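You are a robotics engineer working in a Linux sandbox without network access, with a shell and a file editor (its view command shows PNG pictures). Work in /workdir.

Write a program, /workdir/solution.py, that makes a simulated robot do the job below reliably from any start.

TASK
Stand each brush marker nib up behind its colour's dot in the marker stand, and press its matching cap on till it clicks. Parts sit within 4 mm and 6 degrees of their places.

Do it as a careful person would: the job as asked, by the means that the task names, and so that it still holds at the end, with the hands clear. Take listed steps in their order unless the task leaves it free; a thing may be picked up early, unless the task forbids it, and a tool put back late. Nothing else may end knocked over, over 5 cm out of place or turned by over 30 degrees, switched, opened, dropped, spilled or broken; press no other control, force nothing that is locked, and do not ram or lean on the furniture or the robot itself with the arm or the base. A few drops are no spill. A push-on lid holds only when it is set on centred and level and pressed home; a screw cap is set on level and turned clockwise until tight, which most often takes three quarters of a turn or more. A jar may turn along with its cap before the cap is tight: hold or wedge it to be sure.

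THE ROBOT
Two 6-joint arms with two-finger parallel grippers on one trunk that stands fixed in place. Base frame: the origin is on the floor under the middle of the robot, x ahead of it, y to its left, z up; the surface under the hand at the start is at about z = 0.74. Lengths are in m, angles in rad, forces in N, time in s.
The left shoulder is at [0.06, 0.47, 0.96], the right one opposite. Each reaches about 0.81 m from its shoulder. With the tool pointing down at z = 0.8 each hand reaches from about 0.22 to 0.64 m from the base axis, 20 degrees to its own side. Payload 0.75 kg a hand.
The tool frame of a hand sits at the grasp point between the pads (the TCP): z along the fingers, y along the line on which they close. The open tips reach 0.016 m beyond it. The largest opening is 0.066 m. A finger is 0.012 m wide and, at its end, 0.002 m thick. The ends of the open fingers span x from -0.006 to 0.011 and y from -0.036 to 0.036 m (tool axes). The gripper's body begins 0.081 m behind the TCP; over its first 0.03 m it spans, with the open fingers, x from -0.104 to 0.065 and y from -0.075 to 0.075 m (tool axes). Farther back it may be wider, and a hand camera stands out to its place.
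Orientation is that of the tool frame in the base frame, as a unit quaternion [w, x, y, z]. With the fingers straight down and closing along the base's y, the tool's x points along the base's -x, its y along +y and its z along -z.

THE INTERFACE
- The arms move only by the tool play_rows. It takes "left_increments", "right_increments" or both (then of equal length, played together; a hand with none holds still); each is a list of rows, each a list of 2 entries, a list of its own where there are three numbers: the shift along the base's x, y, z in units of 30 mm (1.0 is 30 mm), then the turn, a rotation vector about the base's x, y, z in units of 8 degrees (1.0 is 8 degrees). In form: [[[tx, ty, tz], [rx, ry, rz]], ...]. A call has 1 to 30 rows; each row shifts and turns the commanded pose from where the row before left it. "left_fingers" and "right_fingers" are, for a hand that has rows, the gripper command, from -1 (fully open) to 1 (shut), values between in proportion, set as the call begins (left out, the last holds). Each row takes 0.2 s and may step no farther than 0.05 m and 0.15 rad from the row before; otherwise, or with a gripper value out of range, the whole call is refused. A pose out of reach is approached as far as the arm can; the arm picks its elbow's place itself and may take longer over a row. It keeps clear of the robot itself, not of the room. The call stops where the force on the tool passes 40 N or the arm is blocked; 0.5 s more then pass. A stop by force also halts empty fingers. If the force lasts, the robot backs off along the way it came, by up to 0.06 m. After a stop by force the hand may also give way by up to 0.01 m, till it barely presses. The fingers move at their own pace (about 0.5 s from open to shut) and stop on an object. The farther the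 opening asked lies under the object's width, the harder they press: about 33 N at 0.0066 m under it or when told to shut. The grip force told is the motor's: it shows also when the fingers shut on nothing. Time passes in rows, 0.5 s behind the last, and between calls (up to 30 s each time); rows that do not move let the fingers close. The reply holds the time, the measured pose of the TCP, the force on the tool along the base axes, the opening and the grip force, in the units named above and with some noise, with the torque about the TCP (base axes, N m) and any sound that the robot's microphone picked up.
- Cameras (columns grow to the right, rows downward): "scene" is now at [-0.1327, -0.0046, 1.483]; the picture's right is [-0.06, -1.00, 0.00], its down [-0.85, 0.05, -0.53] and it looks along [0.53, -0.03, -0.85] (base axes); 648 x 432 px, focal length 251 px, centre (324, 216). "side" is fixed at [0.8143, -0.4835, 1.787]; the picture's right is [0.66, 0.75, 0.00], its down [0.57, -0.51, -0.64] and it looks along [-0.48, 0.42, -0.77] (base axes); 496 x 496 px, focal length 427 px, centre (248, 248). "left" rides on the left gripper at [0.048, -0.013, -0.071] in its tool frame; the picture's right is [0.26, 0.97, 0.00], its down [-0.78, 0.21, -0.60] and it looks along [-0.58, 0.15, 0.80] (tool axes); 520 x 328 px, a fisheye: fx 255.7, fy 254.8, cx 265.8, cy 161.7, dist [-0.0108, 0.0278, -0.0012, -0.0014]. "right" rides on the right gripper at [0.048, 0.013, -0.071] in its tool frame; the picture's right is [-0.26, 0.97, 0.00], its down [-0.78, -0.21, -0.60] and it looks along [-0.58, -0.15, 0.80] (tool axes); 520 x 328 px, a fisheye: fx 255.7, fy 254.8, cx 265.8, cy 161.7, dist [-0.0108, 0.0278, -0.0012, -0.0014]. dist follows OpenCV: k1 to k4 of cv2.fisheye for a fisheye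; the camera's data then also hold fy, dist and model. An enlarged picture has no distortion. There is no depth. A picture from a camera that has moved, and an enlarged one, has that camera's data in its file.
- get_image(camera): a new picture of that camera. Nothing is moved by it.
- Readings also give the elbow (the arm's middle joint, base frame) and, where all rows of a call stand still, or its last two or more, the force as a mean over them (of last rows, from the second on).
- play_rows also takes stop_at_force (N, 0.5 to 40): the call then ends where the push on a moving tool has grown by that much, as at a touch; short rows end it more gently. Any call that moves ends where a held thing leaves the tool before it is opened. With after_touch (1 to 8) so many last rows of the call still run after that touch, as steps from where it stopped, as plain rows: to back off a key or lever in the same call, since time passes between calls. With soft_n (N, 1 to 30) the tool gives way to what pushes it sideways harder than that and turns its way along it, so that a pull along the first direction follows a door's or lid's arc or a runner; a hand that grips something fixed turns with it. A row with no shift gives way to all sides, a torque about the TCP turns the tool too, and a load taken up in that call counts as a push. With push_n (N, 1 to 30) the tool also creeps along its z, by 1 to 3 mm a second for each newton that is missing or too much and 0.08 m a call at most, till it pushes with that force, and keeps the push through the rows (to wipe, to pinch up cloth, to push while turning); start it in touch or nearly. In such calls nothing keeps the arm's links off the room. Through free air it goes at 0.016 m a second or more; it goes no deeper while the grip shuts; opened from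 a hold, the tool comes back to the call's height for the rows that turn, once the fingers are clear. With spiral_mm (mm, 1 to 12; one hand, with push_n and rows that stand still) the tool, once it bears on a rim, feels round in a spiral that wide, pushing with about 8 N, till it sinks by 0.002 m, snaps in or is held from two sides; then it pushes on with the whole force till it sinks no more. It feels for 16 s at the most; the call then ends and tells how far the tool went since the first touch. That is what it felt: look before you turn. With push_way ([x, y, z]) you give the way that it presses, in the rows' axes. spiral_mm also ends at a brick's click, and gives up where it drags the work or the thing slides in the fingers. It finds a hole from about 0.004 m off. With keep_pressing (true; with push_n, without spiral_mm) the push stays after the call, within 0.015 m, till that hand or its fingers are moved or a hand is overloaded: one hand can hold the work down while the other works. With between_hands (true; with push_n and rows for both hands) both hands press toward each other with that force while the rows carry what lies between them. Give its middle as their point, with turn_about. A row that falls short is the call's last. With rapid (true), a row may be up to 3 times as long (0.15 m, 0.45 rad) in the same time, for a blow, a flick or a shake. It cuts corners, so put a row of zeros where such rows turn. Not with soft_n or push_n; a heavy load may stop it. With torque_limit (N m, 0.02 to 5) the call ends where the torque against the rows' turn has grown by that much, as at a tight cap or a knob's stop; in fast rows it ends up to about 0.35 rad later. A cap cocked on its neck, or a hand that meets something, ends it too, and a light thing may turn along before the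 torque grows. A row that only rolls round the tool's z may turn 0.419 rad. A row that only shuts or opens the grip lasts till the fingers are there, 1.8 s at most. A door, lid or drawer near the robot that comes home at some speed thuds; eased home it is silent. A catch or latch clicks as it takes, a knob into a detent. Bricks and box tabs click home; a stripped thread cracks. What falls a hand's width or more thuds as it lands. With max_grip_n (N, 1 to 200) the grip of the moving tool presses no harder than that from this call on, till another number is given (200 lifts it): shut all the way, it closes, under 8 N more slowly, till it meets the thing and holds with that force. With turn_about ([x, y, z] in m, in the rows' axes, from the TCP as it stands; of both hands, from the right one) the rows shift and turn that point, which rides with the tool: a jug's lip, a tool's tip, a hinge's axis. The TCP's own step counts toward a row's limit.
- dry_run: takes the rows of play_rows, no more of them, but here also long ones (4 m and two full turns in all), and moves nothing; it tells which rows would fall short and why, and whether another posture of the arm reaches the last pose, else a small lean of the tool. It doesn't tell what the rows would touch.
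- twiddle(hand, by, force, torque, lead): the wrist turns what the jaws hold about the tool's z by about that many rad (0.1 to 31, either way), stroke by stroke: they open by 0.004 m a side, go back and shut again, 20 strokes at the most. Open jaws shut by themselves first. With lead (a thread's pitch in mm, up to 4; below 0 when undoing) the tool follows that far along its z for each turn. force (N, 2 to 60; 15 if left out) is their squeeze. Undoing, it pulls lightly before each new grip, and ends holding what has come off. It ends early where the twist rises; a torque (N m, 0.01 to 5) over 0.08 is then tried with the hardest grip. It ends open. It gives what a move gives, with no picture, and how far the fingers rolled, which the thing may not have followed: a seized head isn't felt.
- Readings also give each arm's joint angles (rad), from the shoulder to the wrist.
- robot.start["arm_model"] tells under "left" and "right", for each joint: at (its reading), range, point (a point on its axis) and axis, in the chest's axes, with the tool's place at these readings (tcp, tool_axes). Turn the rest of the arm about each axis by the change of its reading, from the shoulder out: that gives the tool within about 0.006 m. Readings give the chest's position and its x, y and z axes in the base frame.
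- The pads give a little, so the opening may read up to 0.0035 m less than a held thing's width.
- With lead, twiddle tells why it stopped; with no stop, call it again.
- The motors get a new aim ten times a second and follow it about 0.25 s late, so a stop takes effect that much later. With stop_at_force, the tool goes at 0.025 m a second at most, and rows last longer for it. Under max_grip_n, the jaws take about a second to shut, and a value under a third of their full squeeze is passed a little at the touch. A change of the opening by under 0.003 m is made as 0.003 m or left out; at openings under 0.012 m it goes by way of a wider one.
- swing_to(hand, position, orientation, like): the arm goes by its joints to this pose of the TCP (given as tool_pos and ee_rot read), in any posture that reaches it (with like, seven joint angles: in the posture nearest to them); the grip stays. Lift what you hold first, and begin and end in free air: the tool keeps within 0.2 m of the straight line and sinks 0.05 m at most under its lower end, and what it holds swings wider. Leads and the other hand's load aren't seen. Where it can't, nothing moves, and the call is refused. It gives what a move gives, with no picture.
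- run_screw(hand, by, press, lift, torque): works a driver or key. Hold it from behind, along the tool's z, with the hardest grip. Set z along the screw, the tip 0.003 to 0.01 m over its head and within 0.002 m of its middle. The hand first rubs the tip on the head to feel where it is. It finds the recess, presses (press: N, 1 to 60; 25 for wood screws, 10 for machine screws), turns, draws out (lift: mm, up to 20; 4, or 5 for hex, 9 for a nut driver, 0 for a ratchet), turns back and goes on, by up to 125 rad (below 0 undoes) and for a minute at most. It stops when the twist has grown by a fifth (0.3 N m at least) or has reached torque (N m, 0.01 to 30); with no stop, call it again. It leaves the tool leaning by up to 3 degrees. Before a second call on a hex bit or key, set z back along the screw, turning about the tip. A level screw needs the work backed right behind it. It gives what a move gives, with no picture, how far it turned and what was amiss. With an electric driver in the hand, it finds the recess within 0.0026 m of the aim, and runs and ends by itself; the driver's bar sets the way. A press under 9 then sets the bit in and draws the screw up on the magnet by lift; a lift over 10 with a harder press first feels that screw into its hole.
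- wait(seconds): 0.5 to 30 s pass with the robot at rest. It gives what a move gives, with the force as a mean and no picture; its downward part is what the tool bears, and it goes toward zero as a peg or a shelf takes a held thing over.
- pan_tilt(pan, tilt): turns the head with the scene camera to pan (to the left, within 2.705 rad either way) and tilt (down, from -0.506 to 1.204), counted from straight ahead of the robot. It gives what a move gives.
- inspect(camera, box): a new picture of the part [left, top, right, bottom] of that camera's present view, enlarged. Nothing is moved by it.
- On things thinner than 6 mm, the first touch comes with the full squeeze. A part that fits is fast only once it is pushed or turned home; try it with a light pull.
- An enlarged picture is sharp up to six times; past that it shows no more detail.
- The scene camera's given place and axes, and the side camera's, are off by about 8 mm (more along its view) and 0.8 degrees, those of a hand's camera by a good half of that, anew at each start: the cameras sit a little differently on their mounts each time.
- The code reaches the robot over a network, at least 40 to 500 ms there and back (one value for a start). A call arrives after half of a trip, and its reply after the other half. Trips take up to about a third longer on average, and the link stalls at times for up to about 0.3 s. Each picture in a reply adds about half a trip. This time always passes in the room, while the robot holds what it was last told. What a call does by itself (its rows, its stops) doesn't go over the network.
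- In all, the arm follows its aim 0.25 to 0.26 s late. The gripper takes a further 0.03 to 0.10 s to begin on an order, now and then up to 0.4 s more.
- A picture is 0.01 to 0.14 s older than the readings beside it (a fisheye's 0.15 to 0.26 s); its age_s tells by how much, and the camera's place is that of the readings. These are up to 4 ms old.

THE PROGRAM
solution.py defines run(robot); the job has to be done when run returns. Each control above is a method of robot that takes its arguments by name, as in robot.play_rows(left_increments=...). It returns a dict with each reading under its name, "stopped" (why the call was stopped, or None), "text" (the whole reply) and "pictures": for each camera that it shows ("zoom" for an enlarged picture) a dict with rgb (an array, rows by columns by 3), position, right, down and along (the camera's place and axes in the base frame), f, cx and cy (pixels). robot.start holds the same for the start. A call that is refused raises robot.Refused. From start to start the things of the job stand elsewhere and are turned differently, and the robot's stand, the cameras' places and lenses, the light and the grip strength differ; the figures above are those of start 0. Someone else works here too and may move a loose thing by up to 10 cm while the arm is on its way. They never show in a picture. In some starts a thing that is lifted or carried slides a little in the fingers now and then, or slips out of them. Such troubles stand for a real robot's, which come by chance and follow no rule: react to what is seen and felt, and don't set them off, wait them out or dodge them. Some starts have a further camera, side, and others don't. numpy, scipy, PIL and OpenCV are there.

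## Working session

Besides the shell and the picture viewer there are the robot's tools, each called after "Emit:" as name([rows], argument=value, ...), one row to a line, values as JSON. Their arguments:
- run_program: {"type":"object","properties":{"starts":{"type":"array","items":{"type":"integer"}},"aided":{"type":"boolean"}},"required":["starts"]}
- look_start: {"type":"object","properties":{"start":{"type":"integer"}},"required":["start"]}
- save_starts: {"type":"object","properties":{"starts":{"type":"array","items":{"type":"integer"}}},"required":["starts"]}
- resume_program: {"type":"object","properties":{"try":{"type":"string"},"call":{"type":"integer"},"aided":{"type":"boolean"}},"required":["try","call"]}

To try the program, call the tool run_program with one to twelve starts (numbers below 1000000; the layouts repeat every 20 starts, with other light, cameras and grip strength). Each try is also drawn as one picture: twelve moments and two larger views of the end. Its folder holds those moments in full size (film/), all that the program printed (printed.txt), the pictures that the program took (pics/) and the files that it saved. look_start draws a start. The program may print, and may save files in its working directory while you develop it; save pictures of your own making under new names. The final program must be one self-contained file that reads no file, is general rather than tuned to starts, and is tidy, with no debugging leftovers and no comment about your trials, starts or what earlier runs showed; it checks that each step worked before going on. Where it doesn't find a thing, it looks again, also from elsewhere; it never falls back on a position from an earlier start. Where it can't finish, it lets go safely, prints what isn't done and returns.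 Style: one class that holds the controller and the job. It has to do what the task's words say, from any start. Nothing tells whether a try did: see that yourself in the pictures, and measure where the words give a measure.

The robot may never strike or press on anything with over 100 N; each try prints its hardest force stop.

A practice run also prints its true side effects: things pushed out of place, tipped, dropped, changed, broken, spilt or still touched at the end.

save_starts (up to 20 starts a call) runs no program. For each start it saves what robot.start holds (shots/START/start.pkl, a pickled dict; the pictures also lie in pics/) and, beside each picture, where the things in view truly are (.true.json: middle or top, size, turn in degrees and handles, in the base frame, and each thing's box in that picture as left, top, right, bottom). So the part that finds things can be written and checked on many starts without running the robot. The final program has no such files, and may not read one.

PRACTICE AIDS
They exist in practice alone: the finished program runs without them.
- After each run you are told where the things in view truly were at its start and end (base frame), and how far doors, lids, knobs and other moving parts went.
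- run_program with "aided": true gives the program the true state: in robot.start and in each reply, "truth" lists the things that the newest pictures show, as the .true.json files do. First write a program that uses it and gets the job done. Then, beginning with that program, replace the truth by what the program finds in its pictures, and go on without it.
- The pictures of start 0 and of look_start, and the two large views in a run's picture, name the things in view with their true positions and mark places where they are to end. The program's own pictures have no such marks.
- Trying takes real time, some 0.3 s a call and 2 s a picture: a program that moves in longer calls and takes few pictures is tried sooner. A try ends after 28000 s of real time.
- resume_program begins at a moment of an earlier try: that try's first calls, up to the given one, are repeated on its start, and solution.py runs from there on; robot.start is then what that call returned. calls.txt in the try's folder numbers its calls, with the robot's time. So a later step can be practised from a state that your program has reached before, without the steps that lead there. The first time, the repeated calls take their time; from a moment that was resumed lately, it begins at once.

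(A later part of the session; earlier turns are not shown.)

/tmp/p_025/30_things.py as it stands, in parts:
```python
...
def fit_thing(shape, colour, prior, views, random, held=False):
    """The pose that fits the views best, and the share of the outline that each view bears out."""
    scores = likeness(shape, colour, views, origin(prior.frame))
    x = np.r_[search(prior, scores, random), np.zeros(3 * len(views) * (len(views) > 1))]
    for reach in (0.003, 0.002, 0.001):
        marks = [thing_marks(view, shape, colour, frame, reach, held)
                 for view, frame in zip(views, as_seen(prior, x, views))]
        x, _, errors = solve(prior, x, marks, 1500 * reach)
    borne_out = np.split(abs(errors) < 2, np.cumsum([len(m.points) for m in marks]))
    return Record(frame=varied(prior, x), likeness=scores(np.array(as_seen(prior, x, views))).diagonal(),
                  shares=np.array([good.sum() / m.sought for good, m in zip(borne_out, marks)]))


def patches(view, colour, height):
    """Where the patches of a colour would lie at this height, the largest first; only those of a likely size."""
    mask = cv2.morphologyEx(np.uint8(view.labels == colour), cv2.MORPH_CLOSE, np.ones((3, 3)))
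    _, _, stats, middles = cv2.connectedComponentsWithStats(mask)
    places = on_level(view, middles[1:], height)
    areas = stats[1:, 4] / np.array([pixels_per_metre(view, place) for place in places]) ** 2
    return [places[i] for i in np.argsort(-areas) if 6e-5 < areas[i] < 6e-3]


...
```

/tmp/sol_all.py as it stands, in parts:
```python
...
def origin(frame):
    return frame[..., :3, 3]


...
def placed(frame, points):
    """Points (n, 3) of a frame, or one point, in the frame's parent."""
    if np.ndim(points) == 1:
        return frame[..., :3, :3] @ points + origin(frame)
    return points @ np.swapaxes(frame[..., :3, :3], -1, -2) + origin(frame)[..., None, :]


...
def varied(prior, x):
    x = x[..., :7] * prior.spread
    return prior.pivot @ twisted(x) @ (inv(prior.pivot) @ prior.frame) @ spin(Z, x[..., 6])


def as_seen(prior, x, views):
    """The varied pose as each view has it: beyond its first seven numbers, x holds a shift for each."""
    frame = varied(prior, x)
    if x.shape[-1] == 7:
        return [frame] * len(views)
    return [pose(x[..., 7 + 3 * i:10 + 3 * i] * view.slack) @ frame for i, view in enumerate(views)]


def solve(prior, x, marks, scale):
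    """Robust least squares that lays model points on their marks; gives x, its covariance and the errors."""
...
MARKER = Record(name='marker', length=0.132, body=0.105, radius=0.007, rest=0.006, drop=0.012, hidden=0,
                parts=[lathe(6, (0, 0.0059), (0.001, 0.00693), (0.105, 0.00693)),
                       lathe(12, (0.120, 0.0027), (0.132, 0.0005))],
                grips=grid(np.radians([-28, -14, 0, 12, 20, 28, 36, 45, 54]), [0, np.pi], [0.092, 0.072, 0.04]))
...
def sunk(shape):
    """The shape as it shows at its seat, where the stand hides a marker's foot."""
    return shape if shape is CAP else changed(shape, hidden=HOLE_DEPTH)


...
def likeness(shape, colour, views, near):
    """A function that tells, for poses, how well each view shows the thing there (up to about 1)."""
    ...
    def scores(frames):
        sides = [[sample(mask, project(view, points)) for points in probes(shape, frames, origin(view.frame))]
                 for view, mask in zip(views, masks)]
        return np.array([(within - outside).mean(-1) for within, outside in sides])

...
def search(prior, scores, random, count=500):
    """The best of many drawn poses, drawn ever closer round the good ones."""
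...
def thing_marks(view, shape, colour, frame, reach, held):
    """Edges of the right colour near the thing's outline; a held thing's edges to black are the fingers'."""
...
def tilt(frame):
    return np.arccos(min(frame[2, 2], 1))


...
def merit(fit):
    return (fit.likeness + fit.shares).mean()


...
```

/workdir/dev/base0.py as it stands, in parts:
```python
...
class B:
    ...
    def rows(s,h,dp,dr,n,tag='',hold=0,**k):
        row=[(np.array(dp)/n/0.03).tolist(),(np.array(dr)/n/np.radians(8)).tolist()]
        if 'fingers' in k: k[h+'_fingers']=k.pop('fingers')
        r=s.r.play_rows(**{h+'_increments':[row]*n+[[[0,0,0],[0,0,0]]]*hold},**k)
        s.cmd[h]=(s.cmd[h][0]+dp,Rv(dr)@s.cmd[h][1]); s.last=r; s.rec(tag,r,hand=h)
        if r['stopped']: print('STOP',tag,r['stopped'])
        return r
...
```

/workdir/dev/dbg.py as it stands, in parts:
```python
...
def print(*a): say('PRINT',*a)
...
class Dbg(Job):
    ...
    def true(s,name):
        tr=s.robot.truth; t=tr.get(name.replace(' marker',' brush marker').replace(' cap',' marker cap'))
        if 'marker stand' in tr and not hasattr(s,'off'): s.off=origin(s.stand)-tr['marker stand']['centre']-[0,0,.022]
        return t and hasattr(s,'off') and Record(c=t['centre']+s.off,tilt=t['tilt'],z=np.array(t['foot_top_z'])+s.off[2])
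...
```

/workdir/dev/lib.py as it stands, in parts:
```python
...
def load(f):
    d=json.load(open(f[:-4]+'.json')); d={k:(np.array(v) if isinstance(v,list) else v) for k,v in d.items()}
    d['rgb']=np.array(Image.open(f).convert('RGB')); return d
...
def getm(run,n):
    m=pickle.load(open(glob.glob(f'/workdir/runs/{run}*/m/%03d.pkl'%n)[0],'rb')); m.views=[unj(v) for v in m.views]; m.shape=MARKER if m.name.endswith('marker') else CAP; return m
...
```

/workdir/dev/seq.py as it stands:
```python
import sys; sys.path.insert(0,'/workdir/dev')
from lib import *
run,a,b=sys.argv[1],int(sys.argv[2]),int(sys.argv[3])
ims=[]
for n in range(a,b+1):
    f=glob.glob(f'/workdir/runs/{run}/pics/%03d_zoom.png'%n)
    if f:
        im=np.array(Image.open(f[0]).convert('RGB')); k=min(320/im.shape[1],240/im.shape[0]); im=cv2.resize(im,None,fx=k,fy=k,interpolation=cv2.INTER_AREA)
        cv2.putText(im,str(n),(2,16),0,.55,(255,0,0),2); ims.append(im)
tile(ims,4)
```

View /tmp/a.png

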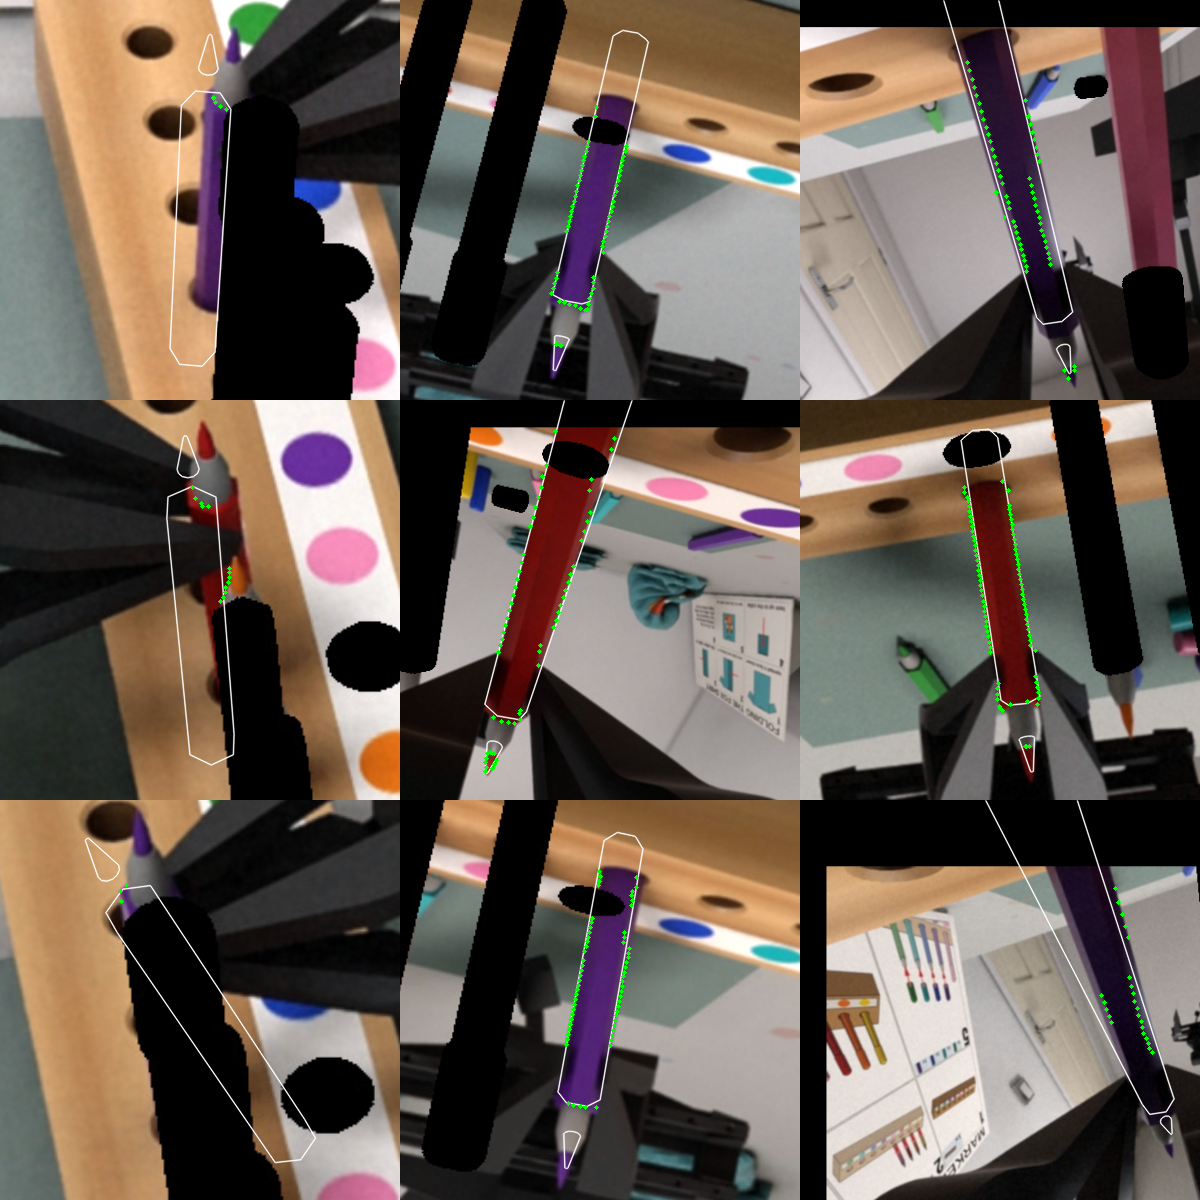

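```bash
cd /workdir && nproc && cat > /tmp/t3.py <<'E'
import os; os.environ['OMP_NUM_THREADS']=os.environ['OPENBLAS_NUM_THREADS']='1'
import sys; sys.path.insert(0,'/workdir/dev')
from lib import *
cv2.setNumThreads(1)
from multiprocessing import Pool
def refine(shape,colour,prior,views,scores,start,held):
    x=np.r_[start,np.zeros(3*len(views)*(len(views)>1))]
    for reach in (0.003,0.002,0.001):
        marks=[thing_marks(v,shape,colour,f,reach,held) for v,f in zip(views,as_seen(prior,x,views))]
        x,_,errors=solve(prior,x,marks,1500*reach)
    b=np.split(abs(errors)<2,np.cumsum([len(m.points) for m in marks]))
    return Record(x=x,frame=varied(prior,x),likeness=scores(np.array(as_seen(prior,x,views))).diagonal(),shares=np.array([g.sum()/m.sought for g,m in zip(b,marks)]))
def job(a):
    run,n=a; m=getm(run,n); m2=pickle.load(open(f'/workdir/runs/{run}/m/%03d.pkl'%(n+1),'rb'))
    if not m.true: return None
    shape=m.shape; s=shape is MARKER and m.priors[0].frame[2,3]<.785
    if s: shape=sunk(shape)
    rng=np.random.default_rng(n); sc=likeness(shape,m.colour,m.views,origin(m.priors[0].frame)); F=[]
    for p in (m.priors[0],m2.priors[0]):
        for st in (search(p,sc,rng),np.zeros(7)): F.append(refine(shape,m.colour,p,m.views,sc,st,True))
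    return Record(run=run,n=n,name=m.name,sunk=s,F=F,true=m.true,L=shape.length,prior=m.priors[0].frame)
A=[]
for f in sorted(glob.glob('/workdir/runs/02[136]_*/log.txt')):
    ns=[int(x) for x in re.findall(r' m(\d+) check_hold',open(f).read())]; A+=[(f.split('/')[3],n) for n in ns[::2]]
with Pool() as P: R=[r for r in P.map(job,A,8) if r]
pickle.dump(R,open('/tmp/hold.pkl','wb')); print(len(R))
E
time python3 /tmp/t3.py; cat > /tmp/t4.py <<'E'
import sys; sys.path.insert(0,'/workdir/dev')
from lib import *
R=pickle.load(open('/tmp/hold.pkl','rb'))
def pick(firm,slid): return slid if merit(slid)>(1.08 if (slid.shares>.2).sum()>1 else 1.4)*merit(firm) else firm
M={'old':lambda F:pick(F[0],F[2]),'both':lambda F:pick(max(F[:2],key=merit),max(F[2:],key=merit)),'zero':lambda F:pick(F[1],F[2]),
 'pen':lambda F:pick(max(F[:2],key=lambda f:merit(f)-.004*f.x@f.x),max(F[2:],key=lambda f:merit(f)-.004*f.x@f.x))}
for g,sel in (('marker',lambda r:'marker' in r.name and not r.sunk),('sunk',lambda r:r.sunk),('cap',lambda r:'cap' in r.name)):
    S=[r for r in R if sel(r)]
    for k,f in M.items():
        e=np.array([norm((placed(f(r.F).frame,r.L/2*Z)-r.true.c)[:2])*1e3 for r in S]); t=np.array([abs(np.degrees(tilt(f(r.F).frame))-r.true.tilt) for r in S])
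        print(g,len(S),k,'xy',np.percentile(e,[50,90,99,100]).round(2),'tilt',np.percentile(t,[50,90,99,100]).round(1),[(S[i].run[-7:],S[i].n) for i in np.argsort(-e)[:2]])
E
python3 /tmp/t4.py
```

```text
2
1003
marker 426 old xy [0.84 1.75 2.9  4.48] tilt [0.3 0.7 1.  1.1] [('start75', 131), ('start17', 130)]
marker 426 both xy [0.85 1.74 2.81 4.48] tilt [0.3 0.7 1.  1.2] [('start17', 130), ('start75', 131)]
marker 426 zero xy [0.86 1.74 2.8  4.48] tilt [0.3 0.7 1.  1.2] [('start17', 130), ('start75', 131)]
marker 426 pen xy [0.84 1.72 2.79 4.47] tilt [0.3 0.7 1.  1.2] [('start75', 131), ('start17', 130)]
sunk 209 old xy [0.99 1.98 3.7  7.57] tilt [0.4 0.8 1.3 4. ] [('start49', 92), ('start48', 28)]
sunk 209 both xy [0.93 1.96 2.57 3.79] tilt [0.4 0.8 1.3 1.8] [('start75', 133), ('start47', 28)]
sunk 209 zero xy [0.98 2.03 2.72 3.79] tilt [0.4 0.8 1.3 1.5] [('start75', 133), ('start77', 134)]
sunk 209 pen xy [0.89 1.84 2.56 3.79] tilt [0.4 0.8 1.3 1.8] [('start75', 133), ('start47', 28)]
cap 368 old xy [0.72 1.33 2.34 4.48] tilt [0.5 1.4 3.2 5.8] [('start50', 75), ('start50', 73)]
cap 368 both xy [0.72 1.35 2.41 4.48] tilt [0.5 1.4 3.3 5.9] [('start50', 75), ('start50', 73)]
cap 368 zero xy [0.7  1.32 2.43 4.48] tilt [0.5 1.3 3.3 5.9] [('start50', 75), ('start50', 73)]
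cap 368 pen xy [0.71 1.31 2.41 4.48] tilt [0.5 1.4 3.3 5.9] [('start50', 75), ('start50', 73)]
real	1m7.875s
user	2m5.621s
sys	0m6.432s
```

```bash
cd /workdir && for s in 76 77; do grep -B22 -A8 "FAIL" runs/026_start$s/log.txt | grep -v evidence | cut -c1-190; echo; done
```

```text
406/233  m49 right_way_round yellow cap d [0. 0. 0.] turn 0.0 tilt 22.4 like [0] sh [0] err [-64.3  30.    9.8] 90
412/235  m50 examine yellow cap tilt 90.3 like [81  0  0  0] sh [100   0   0   0] err [-61.2  27.4   2. ] 90
412/235  m51 right_way_round yellow cap d [-0. -0. -0.] turn 0.0 tilt 90.0 like [81] sh [100] err [-61.1  26.7  -0. ] 90
412/235  m52 right_way_round yellow cap d [0. 0. 0.] turn 0.0 tilt 90.0 like [0] sh [0] err [-61.1  26.7  -0. ] 90
412/235  m53 right_way_round yellow cap d [ 0. -0. -0.] turn 0.0 tilt 90.0 like [0] sh [0] err [-61.1  26.7   0. ] 90
412/235  m54 right_way_round yellow cap d [ 0. -0.  0.] turn 0.0 tilt 90.0 like [0] sh [0] err [-61.1  26.7   0. ] 90
416/237  m55 examine yellow cap tilt 90.9 like [81  0  0  0  0] sh [100   0   0   0   0] err [-59.8  26.8  -0.1] 90
416/237  m56 right_way_round yellow cap d [-0.  0.  0.] turn 0.0 tilt 90.0 like [81] sh [100] err [-61.1  26.7  -0. ] 90
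416/237  m57 right_way_round yellow cap d [0. 0. 0.] turn 0.0 tilt 90.0 like [0] sh [0] err [-61.1  26.7  -0. ] 90
416/237  m58 right_way_round yellow cap d [ 0. -0. -0.] turn 0.0 tilt 90.0 like [0] sh [0] err [-61.1  26.7   0. ] 90
416/237  m59 right_way_round yellow cap d [ 0. -0.  0.] turn 0.0 tilt 90.0 like [0] sh [0] err [-61.1  26.7   0. ] 90
416/237  m60 right_way_round yellow cap d [ 0. -0.  0.] turn 0.0 tilt 90.0 like [0] sh [0] err [-61.1  26.7  -0. ] 90
416/237 FAIL yellow cap it is no longer where it was ['advance', 'examine']
PRINT yellow cap: it is no longer where it was
426/239 ADV yellow cap loose
430/245  m61 fit_at_seat yellow cap d [-5.5  5.4 -1.3] turn 2.9 tilt 2.9 like [5 5 4] sh [12 10  8] err [-65.6 274.  125.2] 90
430/248  m62 fit_at_seat yellow marker d [ 0.6  1.  -0.9] turn 0.6 tilt 0.6 like [51 52 74] sh [61 36 54] err [ 0.   1.2 -0.9] 0
430/251  m63 examine yellow cap tilt 90.0 like [83] sh [100] err [-0.6  1.7  0. ] 90
430/251  m64 right_way_round yellow cap d [-0.  0.  0.] turn 0.0 tilt 90.0 like [83] sh [100] err [-0.6  1.7 -0. ] 90
439/253  m65 examine yellow cap tilt 91.0 like [83 95] sh [100 100] err [ 0.3  0.8 -1. ] 90

451/269  m57 right_way_round yellow cap d [-0. -0.  0.] turn 0.0 tilt 90.0 like [0] sh [0] err [-53.2  -7.1  -0. ] 90
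454/271  m58 examine yellow cap tilt 88.6 like [93  0  0  0] sh [88  0  0  0] err [-53.3  -6.3  -0.6] 90
454/271  m59 right_way_round yellow cap d [ 0. -0.  0.] turn 0.3 tilt 90.1 like [93] sh [86] err [-53.2  -7.1   0. ] 90
454/271  m60 right_way_round yellow cap d [-0. -0.  0.] turn 0.0 tilt 90.0 like [0] sh [0] err [-53.2  -7.1  -0. ] 90
454/271  m61 right_way_round yellow cap d [-0. -0.  0.] turn 0.0 tilt 90.0 like [0] sh [0] err [-53.2  -7.1  -0. ] 90
454/271  m62 right_way_round yellow cap d [ 0. -0.  0.] turn 0.0 tilt 90.0 like [0] sh [0] err [-53.2  -7.1  -0. ] 90
457/273  m63 examine yellow cap tilt 87.6 like [93  0  0  0  0] sh [88  0  0  0  0] err [-53.7  -6.3   0.1] 90
457/273  m64 right_way_round yellow cap d [ 0. -0.  0.] turn 0.3 tilt 90.1 like [93] sh [86] err [-53.2  -7.1   0. ] 90
457/273  m65 right_way_round yellow cap d [-0. -0.  0.] turn 0.0 tilt 90.0 like [0] sh [0] err [-53.2  -7.1  -0. ] 90
457/273  m66 right_way_round yellow cap d [-0. -0.  0.] turn 0.0 tilt 90.0 like [0] sh [0] err [-53.2  -7.1  -0. ] 90
457/273  m67 right_way_round yellow cap d [ 0. -0.  0.] turn 0.0 tilt 90.0 like [0] sh [0] err [-53.2  -7.1  -0. ] 90
457/273  m68 right_way_round yellow cap d [-0. -0. -0.] turn 0.0 tilt 90.0 like [0] sh [0] err [-53.2  -7.1   0. ] 90
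457/273 FAIL yellow cap it is no longer where it was ['advance', 'examine']
PRINT yellow cap: it is no longer where it was
462/274 ADV yellow cap loose
462/278  m69 fit_at_seat yellow cap d [ 7.1 -3.3 -0.6] turn 1.4 tilt 1.4 like [6 6 3] sh [8 6 8] err [129.4 199.7 125.9] 90
462/281  m70 fit_at_seat yellow marker d [-2.  -0.7 -0. ] turn 1.2 tilt 1.2 like [56 78 59] sh [48 64 38] err [-1.1  0.7 -0. ] 0
462/284  m71 examine yellow cap tilt 90.0 like [93] sh [89] err [ 0.4 -0.8 -0. ] 90
462/284  m72 right_way_round yellow cap d [-0. -0.  0.] turn 0.1 tilt 90.1 like [93] sh [91] err [ 0.4 -0.8 -0. ] 90
472/286  m73 examine yellow cap tilt 89.9 like [93 90] sh [94 81] err [ 1.2 -0.9 -0.6] 90
```

```bash
cd /workdir && python3 - <<'E'
p='dev/p/30_things.py'; s=open(p).read()
a=s.index("    x = np.r_[search(prior, scores, random)"); b=s.index("def patches(")
s=s[:a]+'''
    def refined(start):
        x = np.r_[start, np.zeros(3 * len(views) * (len(views) > 1))]
        for reach in (0.003, 0.002, 0.001):
            marks = [thing_marks(view, shape, colour, frame, reach, held)
                     for view, frame in zip(views, as_seen(prior, x, views))]
            x, _, errors = solve(prior, x, marks, 1500 * reach)
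        borne_out = np.split(abs(errors) < 2, np.cumsum([len(m.points) for m in marks]))
        return Record(frame=varied(prior, x), likeness=scores(np.array(as_seen(prior, x, views))).diagonal(),
                      shares=np.array([good.sum() / m.sought for good, m in zip(borne_out, marks)]))

    starts = [search(prior, scores, random)]
    if held:                                      # it most likely still sits as it was gripped
        starts.append(np.zeros(7))
    return max(map(refined, starts), key=merit)


'''+s[b:]
open(p,'w').write(s)
E
cat > /tmp/t5.py <<'E'
import sys; sys.path.insert(0,'/workdir/dev')
from lib import *
def pick(firm,slid): return slid if merit(slid)>(1.08 if (slid.shares>.2).sum()>1 else 1.4)*merit(firm) else firm
for run,n in (('026_start109',92),('026_start109',103),('023_start48',28),('023_start48',107),('023_start49',92)):
    m,m2=getm(run,n),getm(run,n+1); out=[]
    for seed in range(10):
        rng=np.random.default_rng(seed); f=pick(*[fit_thing(sunk(MARKER),m.colour,k.priors[0],m.views,rng,True) for k in (m,m2)])
        out.append(norm((origin(f.frame)-m.true.c)[:2])*1e3)
    print(run,n,m.who,m2.who,np.round(out,1))
E
python3 /tmp/t5.py; echo; grep -E -- "-> .*perched" runs/02[136]_*/log.txt; grep -h -cE -- "-> .*cap home" runs/02[136]_*/log.txt | paste -sd+ | bc
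```

```text
026_start109 92 check_hold check_hold [1.1 1.1 1.1 1.1 1.1 1.1 1.1 1.1 1.1 1.1]
026_start109 103 check_hold check_hold [2. 2. 2. 2. 2. 2. 2. 2. 2. 2.]
023_start48 28 check_hold check_hold [1.2 1.2 1.2 1.2 1.2 1.2 1.2 1.2 1.2 1.2]
023_start48 107 check_hold check_hold [3.  3.  3.  3.2 3.  3.  3.  3.  3.  3. ]
023_start49 92 check_hold check_hold [0.5 0.5 0.5 0.5 0.5 0.5 0.5 0.5 0.5 0.5]
bash: bc: command not found
```

```bash
cd /workdir && python3 dev/seq.py 025_start111 836 905; grep -A45 "ADV blue cap" runs/026_start111/log.txt | grep -E "PLAN|lower|press|!|->" | cut -c1-170 | head -30
```

```text
1130/780 PLAN blue cap right lean 54 at [ 41.3 -35.6  76.5]  cpu 0.2
1167/806   lower [-0.   1.2 25.6] F [-7.6, -3.9, 0.2] gap 0.0139 27.8 true [ 576.5 -119.   906.6] 2 in hand [-1.1  0.6 11.8]
1169/807   lower [-0.1 -0.4 16.1] F [1.4, 1.9, 2.7] gap 0.0139 27.5 true [ 576.5 -120.   897.6] 2 in hand [-0.3  0.6 11.8]
1170/808   lower [ 0.9 -0.7  9.2] F [0.2, -0.4, 1.2] gap 0.0139 28.0 true [ 577.5 -121.   890.6] 3 in hand [-0.9  0.7 11.4]
1172/809   lower [ 0.5 -0.6  3.7] F [1.5, 1.1, 1.7] gap 0.0139 28.3 true [ 576.5 -121.   884.6] 3 in hand [-1.3  0.1 11.7]
1173/810   press [-1.9 -0.2  1.4] F [-5.9, -2.7, 5.9] gap 0.0139 28.0 true [ 574.5 -120.   883.6] 2 in hand [-0.1  0.3 11.1]
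1174/811   press [-0.6 -0.   1.3] F [-5.9, -2.1, 8.4] gap 0.0139 28.3 true [ 575.5 -120.   883.6] 2 in hand [-0.1  0.1 10.9]
1176/812   press [-0.5  0.3  1.4] F [-5.3, -2.6, 12.8] gap 0.0139 27.5 true [ 575.5 -120.   882.6] 2 in hand [-1.   0.  11.6]
1177/813   press [-0.  -0.5  1.1] F [-4.0, -2.0, 14.5] gap 0.0139 27.8 true [ 576.5 -120.   882.6] 2 in hand [-0.2  0.5 11.8]
1178/814   press [ 0.4 -0.6  1.1] F [0.1, -0.3, 17.5] gap 0.0139 28.1 true [ 576.5 -120.   882.6] 2 in hand [-0.1  0.1 11.8]
1180/815   ! {'heard': 'snap'}
1180/815   press [-0.3 -0.4  0.1] F [4.2, 2.0, 20.8] gap 0.0139 28.2 true [ 575.5 -121.   881.6] 2 in hand [-1.2 -0.2 11.1]
1182/816   press [-0.9 -0.5  0.3] F [-1.6, 0.6, -0.7] gap 0.0139 28.3 true [ 575.5 -121.   882.6] 2 in hand [-0.7  0.5 10.6]
1193/823   -> blue cap home
1199/829 PLAN teal cap left lean 45 at [42.8 18.  76.5] via [44.2  3.3 74.8] up 1 cpu 7.1
```

View /tmp/a.png

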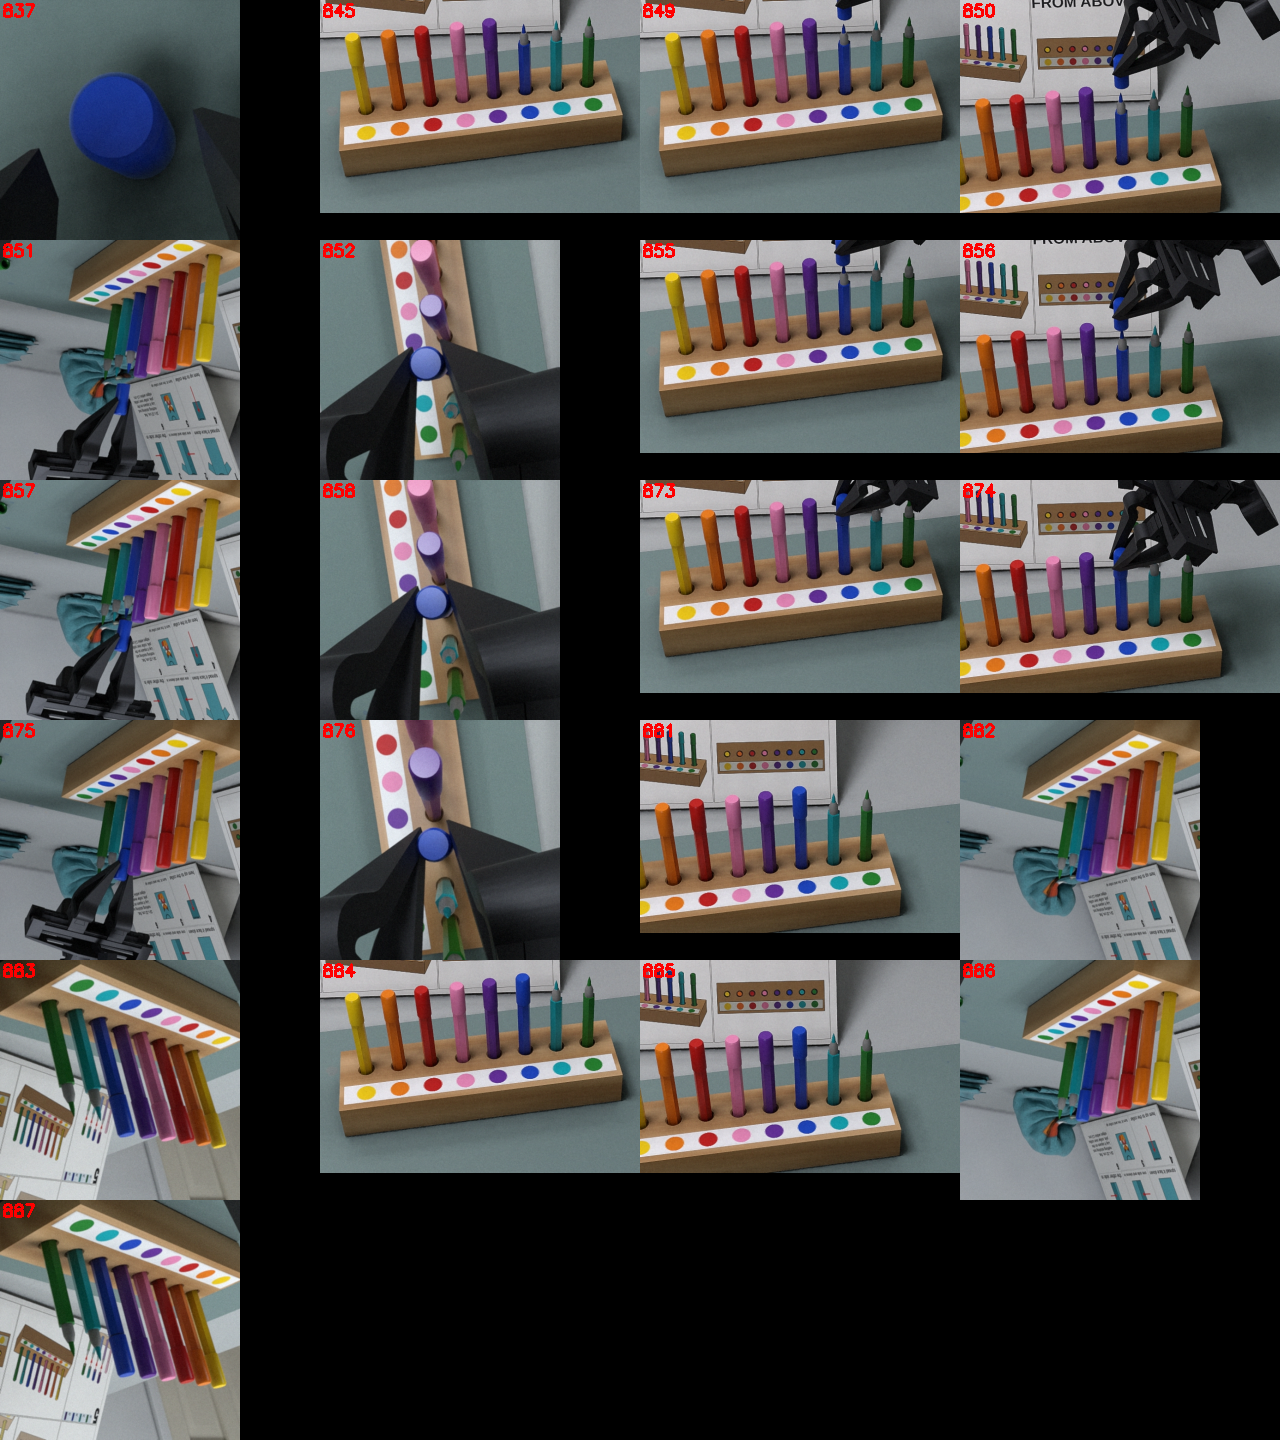

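```bash
cd /workdir && python3 - <<'E'
import glob,re,collections
C=collections.Counter(); rows=[]
for f in sorted(glob.glob('runs/02[136]_*/log.txt')):
    t=open(f).read(); r=[]
    for blk in t.split(' ADV ')[1:]:
        P=re.findall(r'press \[([^\]]*)\] F \[([^\]]*)\] gap (\S+) (\S+)',blk)
        if not P: continue
        n=len(P)-1; C[n]+=1; F=[float(x) for x in P[-2][1].split(',')]
        r.append('%d:%.0f'%(n,F[2]))
        if n>=8: rows.append((f[5:18],blk.split('\n')[0],[(p[0].split()[-1],p[1]) for p in P[-5:-1]]))
    print(f[5:18],' '.join(r),'grip',P[0][3] if P else '')
print(sorted(C.items()))
for r in rows: print(r)
E
grep -A28 "ADV blue cap perched" runs/024_start46/log.txt | grep -E "ADV|press|settle|!" | cut -c1-110 | head -48
```

```text
021_start17/l 4:16 5:13 4:16 4:14 6:20 6:20 5:17 4:16 grip 33.0
021_start18/l 5:18 3:10 4:14 4:14 6:19 5:16 6:22 4:16 grip 29.2
021_start27/l 6:19 6:20 4:13 6:20 6:21 7:18 4:15 9:25 grip 23.8
023_start40/l 6:18 5:17 6:18 5:17 7:22 3:13 6:17 6:21 grip 31.6
023_start41/l 5:16 3:11 6:20 4:15 6:22 4:15 5:17 6:22 grip 33.7
023_start42/l 5:20 5:18 4:13 5:17 6:17 4:14 5:17 6:20 grip 31.3
023_start43/l 6:19 5:16 4:13 6:21 6:13 7:22 3:11 3:14 grip 30.9
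023_start44/l 5:18 5:17 6:20 5:17 5:16 7:24 5:18 5:17 grip 33.2
023_start45/l 5:16 5:17 3:13 4:11 6:17 7:20 4:15 6:20 grip 33.5
023_start46/l 6:19 4:14 6:22 5:18 7:23 6:20 4:15 4:15 grip 33.1
023_start47/l 3:12 5:18 4:15 5:18 6:21 6:21 5:19 5:16 grip 27.0
023_start48/l 3:12 4:12 7:19 5:18 4:14 6:18 4:15 3:13 grip 27.9
023_start49/l 5:18 5:17 4:14 4:12 4:13 5:16 4:14 6:16 grip 33.3
023_start50/l 5:17 5:17 5:17 6:22 3:13 5:16 4:13 7:22 grip 33.1
023_start51/l 6:19 6:19 6:20 6:19 3:13 6:22 6:19 5:17 grip 32.6
026_start100/ 4:15 7:22 6:15 6:21 3:10 4:15 4:14 4:16 grip 33.6
026_start109/ 4:15 4:14 4:15 3:11 4:15 6:21 5:16 5:18 grip 28.1
026_start111/ 3:12 5:16 6:20 4:15 4:14 6:21 5:18 6:20 grip 27.7
026_start72/l 6:21 5:20 6:18 6:19 4:14 6:22 7:24 6:19 grip 33.7
026_start73/l 5:17 6:21 6:18 6:20 4:14 5:19 3:11 6:19 grip 33.1
026_start74/l 4:13 4:14 6:15 6:20 6:20 5:17 5:16 5:17 grip 26.0
026_start75/l 6:22 6:20 6:21 4:14 4:14 5:18 4:12 4:13 grip 33.1
026_start76/l 4:13 6:20 6:19 5:17 3:10 8:19 4:14 5:18 grip 25.7
026_start77/l 5:18 6:19 5:17 3:13 6:21 5:18 4:12 5:16 grip 29.1
026_start78/l 6:19 5:15 4:14 4:15 4:14 9:27 4:15 4:16 grip 32.5
026_start79/l 6:21 6:18 4:13 6:21 4:12 7:23 7:22 4:13 grip 31.2
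[(3, 17), (4, 57), (5, 53), (6, 66), (7, 12), (8, 1), (9, 2)]
('021_start27/l', 'green cap loose', [('2.1', '0.9, 0.5, 20.9'), ('1.6', '-1.8, -0.3, 23.0'), ('-0.3', '-1.7, -0.8, 24.6'), ('-3.3', '-0.6, -0.1, 25.2')])
('026_start76/l', 'blue cap loose', [('-0.4', '-4.8, 3.3, 12.9'), ('0.2', '3.2, -2.4, 17.3'), ('-0.4', '4.0, -3.8, 19.1'), ('-1.', '-2.8, 3.3, 19.3')])
('026_start78/l', 'blue cap loose', [('1.6', '0.0, -0.6, 20.2'), ('1.4', '3.7, 2.5, 23.8'), ('0.', '4.1, 2.2, 27.0'), ('-2.5', '-0.9, 0.3, 26.7')])
1869/1117 ADV blue cap perched
1887/1127  settle [0.5 0.7 0.1] 6s
1891/1129   press [529.   72.1 919.9] F [-3.0, 1.0, 6.6] gap 0.0 25.1
1892/1130   press [529.3  72.1 918.6] F [2.8, -2.6, 10.5] gap 0.0 25.3
1894/1131   press [529.2  72.8 918.4] F [0.9, -1.4, 12.3] gap 0.0 25.3
1895/1132   press [528.9  73.  918.2] F [1.8, -1.8, 16.0] gap 0.0 25.7
1897/1133   press [528.8  73.7 917.9] F [-2.0, 1.1, 18.1] gap 0.0 25.1
1898/1134   press [528.3  73.7 917.8] F [-2.8, 1.6, 22.1] gap 0.0 24.9
1900/1135   press [527.5  74.2 917.4] F [-3.3, 2.9, 22.1] gap 0.0 25.3
1901/1136   press [527.2  73.8 917.4] F [0.4, -0.5, 26.0] gap 0.0 25.4
1902/1137   press [527.7  73.5 917.7] F [-1.4, 0.4, 30.3] gap 0.0 25.0
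1904/1138   press [527.4  74.1 917.4] F [-5.2, 3.0, 32.1] gap 0.0 25.4
1905/1139   press [527.2  73.8 917.4] F [-2.8, 2.2, 34.6] gap 0.0 25.1
1907/1140   ! {'stopped': 'stopped in row 3 (left hand): the force on the tool passed its limit at 43 N (the r
1907/1140   press [527.6  73.4 919.4] F [-0.8, -0.8, 2.4] gap 0.0003 0.5
1907/1140 FAIL blue cap stopped in row 3 (left hand): the force on the tool passed its limit at 43 N (the read
1919/1144 ADV blue cap perched
1934/1153  settle [0.6 0.4 0.9] 5s
1938/1155   press [530.3  72.7 918.9] F [0.1, 0.4, 5.5] gap 0.0 25.8
1939/1156   press [530.3  72.7 918.9] F [-1.7, 0.7, 9.5] gap 0.0 25.6
1941/1157   press [530.2  73.2 918.7] F [2.0, -0.9, 12.7] gap 0.0 25.9
1942/1158   press [529.6  73.9 918.3] F [-2.2, 2.7, 15.5] gap 0.0 26.2
1944/1159   press [529.9  74.1 917.7] F [1.2, -0.5, 18.7] gap 0.0 26.0
1945/1160   press [529.7  73.9 917.8] F [-0.6, 2.4, 20.6] gap 0.0 25.6
1947/1161   press [530.7  75.4 917.6] F [0.8, -0.2, 24.6] gap 0.0 25.1
1948/1162   press [530.2  74.8 917.7] F [-2.0, 1.8, 26.6] gap 0.0 26.2
1950/1163   press [530.1  75.9 917.8] F [-4.2, 4.3, 28.2] gap 0.0 25.5
1951/1164   press [529.8  76.1 917.1] F [-1.0, 2.3, 32.6] gap 0.0 25.5
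1953/1165   press [531.   76.3 917.5] F [2.2, -1.1, 35.3] gap 0.0 25.6
1954/1166   press [531.   76.3 917.5] F [0.9, 0.4, 38.5] gap 0.0 25.5
1958/1167   press [531.8  76.6 920.1] F [-3.0, 2.8, -0.2] gap 0.0 25.4
1967/1173 ADV blue cap perched
1985/1183  settle [-0.3 -0.2  0.6] 6s
1989/1185   press [531.1  71.8 919.6] F [-0.2, 0.1, 6.6] gap 0.0 25.7
1990/1186   press [530.9  71.6 919.7] F [0.6, -0.3, 10.9] gap 0.0 25.8
1992/1187   press [530.5  71.9 918.9] F [1.0, -0.8, 13.0] gap 0.0 25.6
1993/1188   press [529.8  72.8 918.1] F [-1.3, 1.8, 16.3] gap 0.0 25.7
1995/1189   press [530.5  73.7 918. ] F [-0.2, 0.1, 18.6] gap 0.0 25.8
1996/1190   press [530.3  73.4 918.1] F [-2.3, 2.1, 21.5] gap 0.0 25.7
1998/1191   press [531.   73.7 918.2] F [-1.0, 0.9, 25.9] gap 0.0 25.5
1999/1192   press [530.3  73.4 918.1] F [-0.3, 0.7, 27.1] gap 0.0 25.9
2000/1193   press [530.7  73.9 918. ] F [-2.8, 3.5, 29.9] gap 0.0 25.7
2002/1194   press [530.7  74.7 917.8] F [-1.6, 2.0, 33.3] gap 0.0 25.2
2003/1195   press [529.9  76.  917.4] F [-6.0, 5.0, 34.2] gap 0.0 25.7
2005/1196   press [530.3  75.3 917.5] F [-1.3, 1.0, 39.3] gap 0.0 25.9
2008/1197   press [531.4  74.9 919.4] F [2.2, -1.7, 1.6] gap 0.0 25.5
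2018/1203 ADV blue cap perched
2032/1210  settle [ 0.   0.7 -0.4] 2s
```

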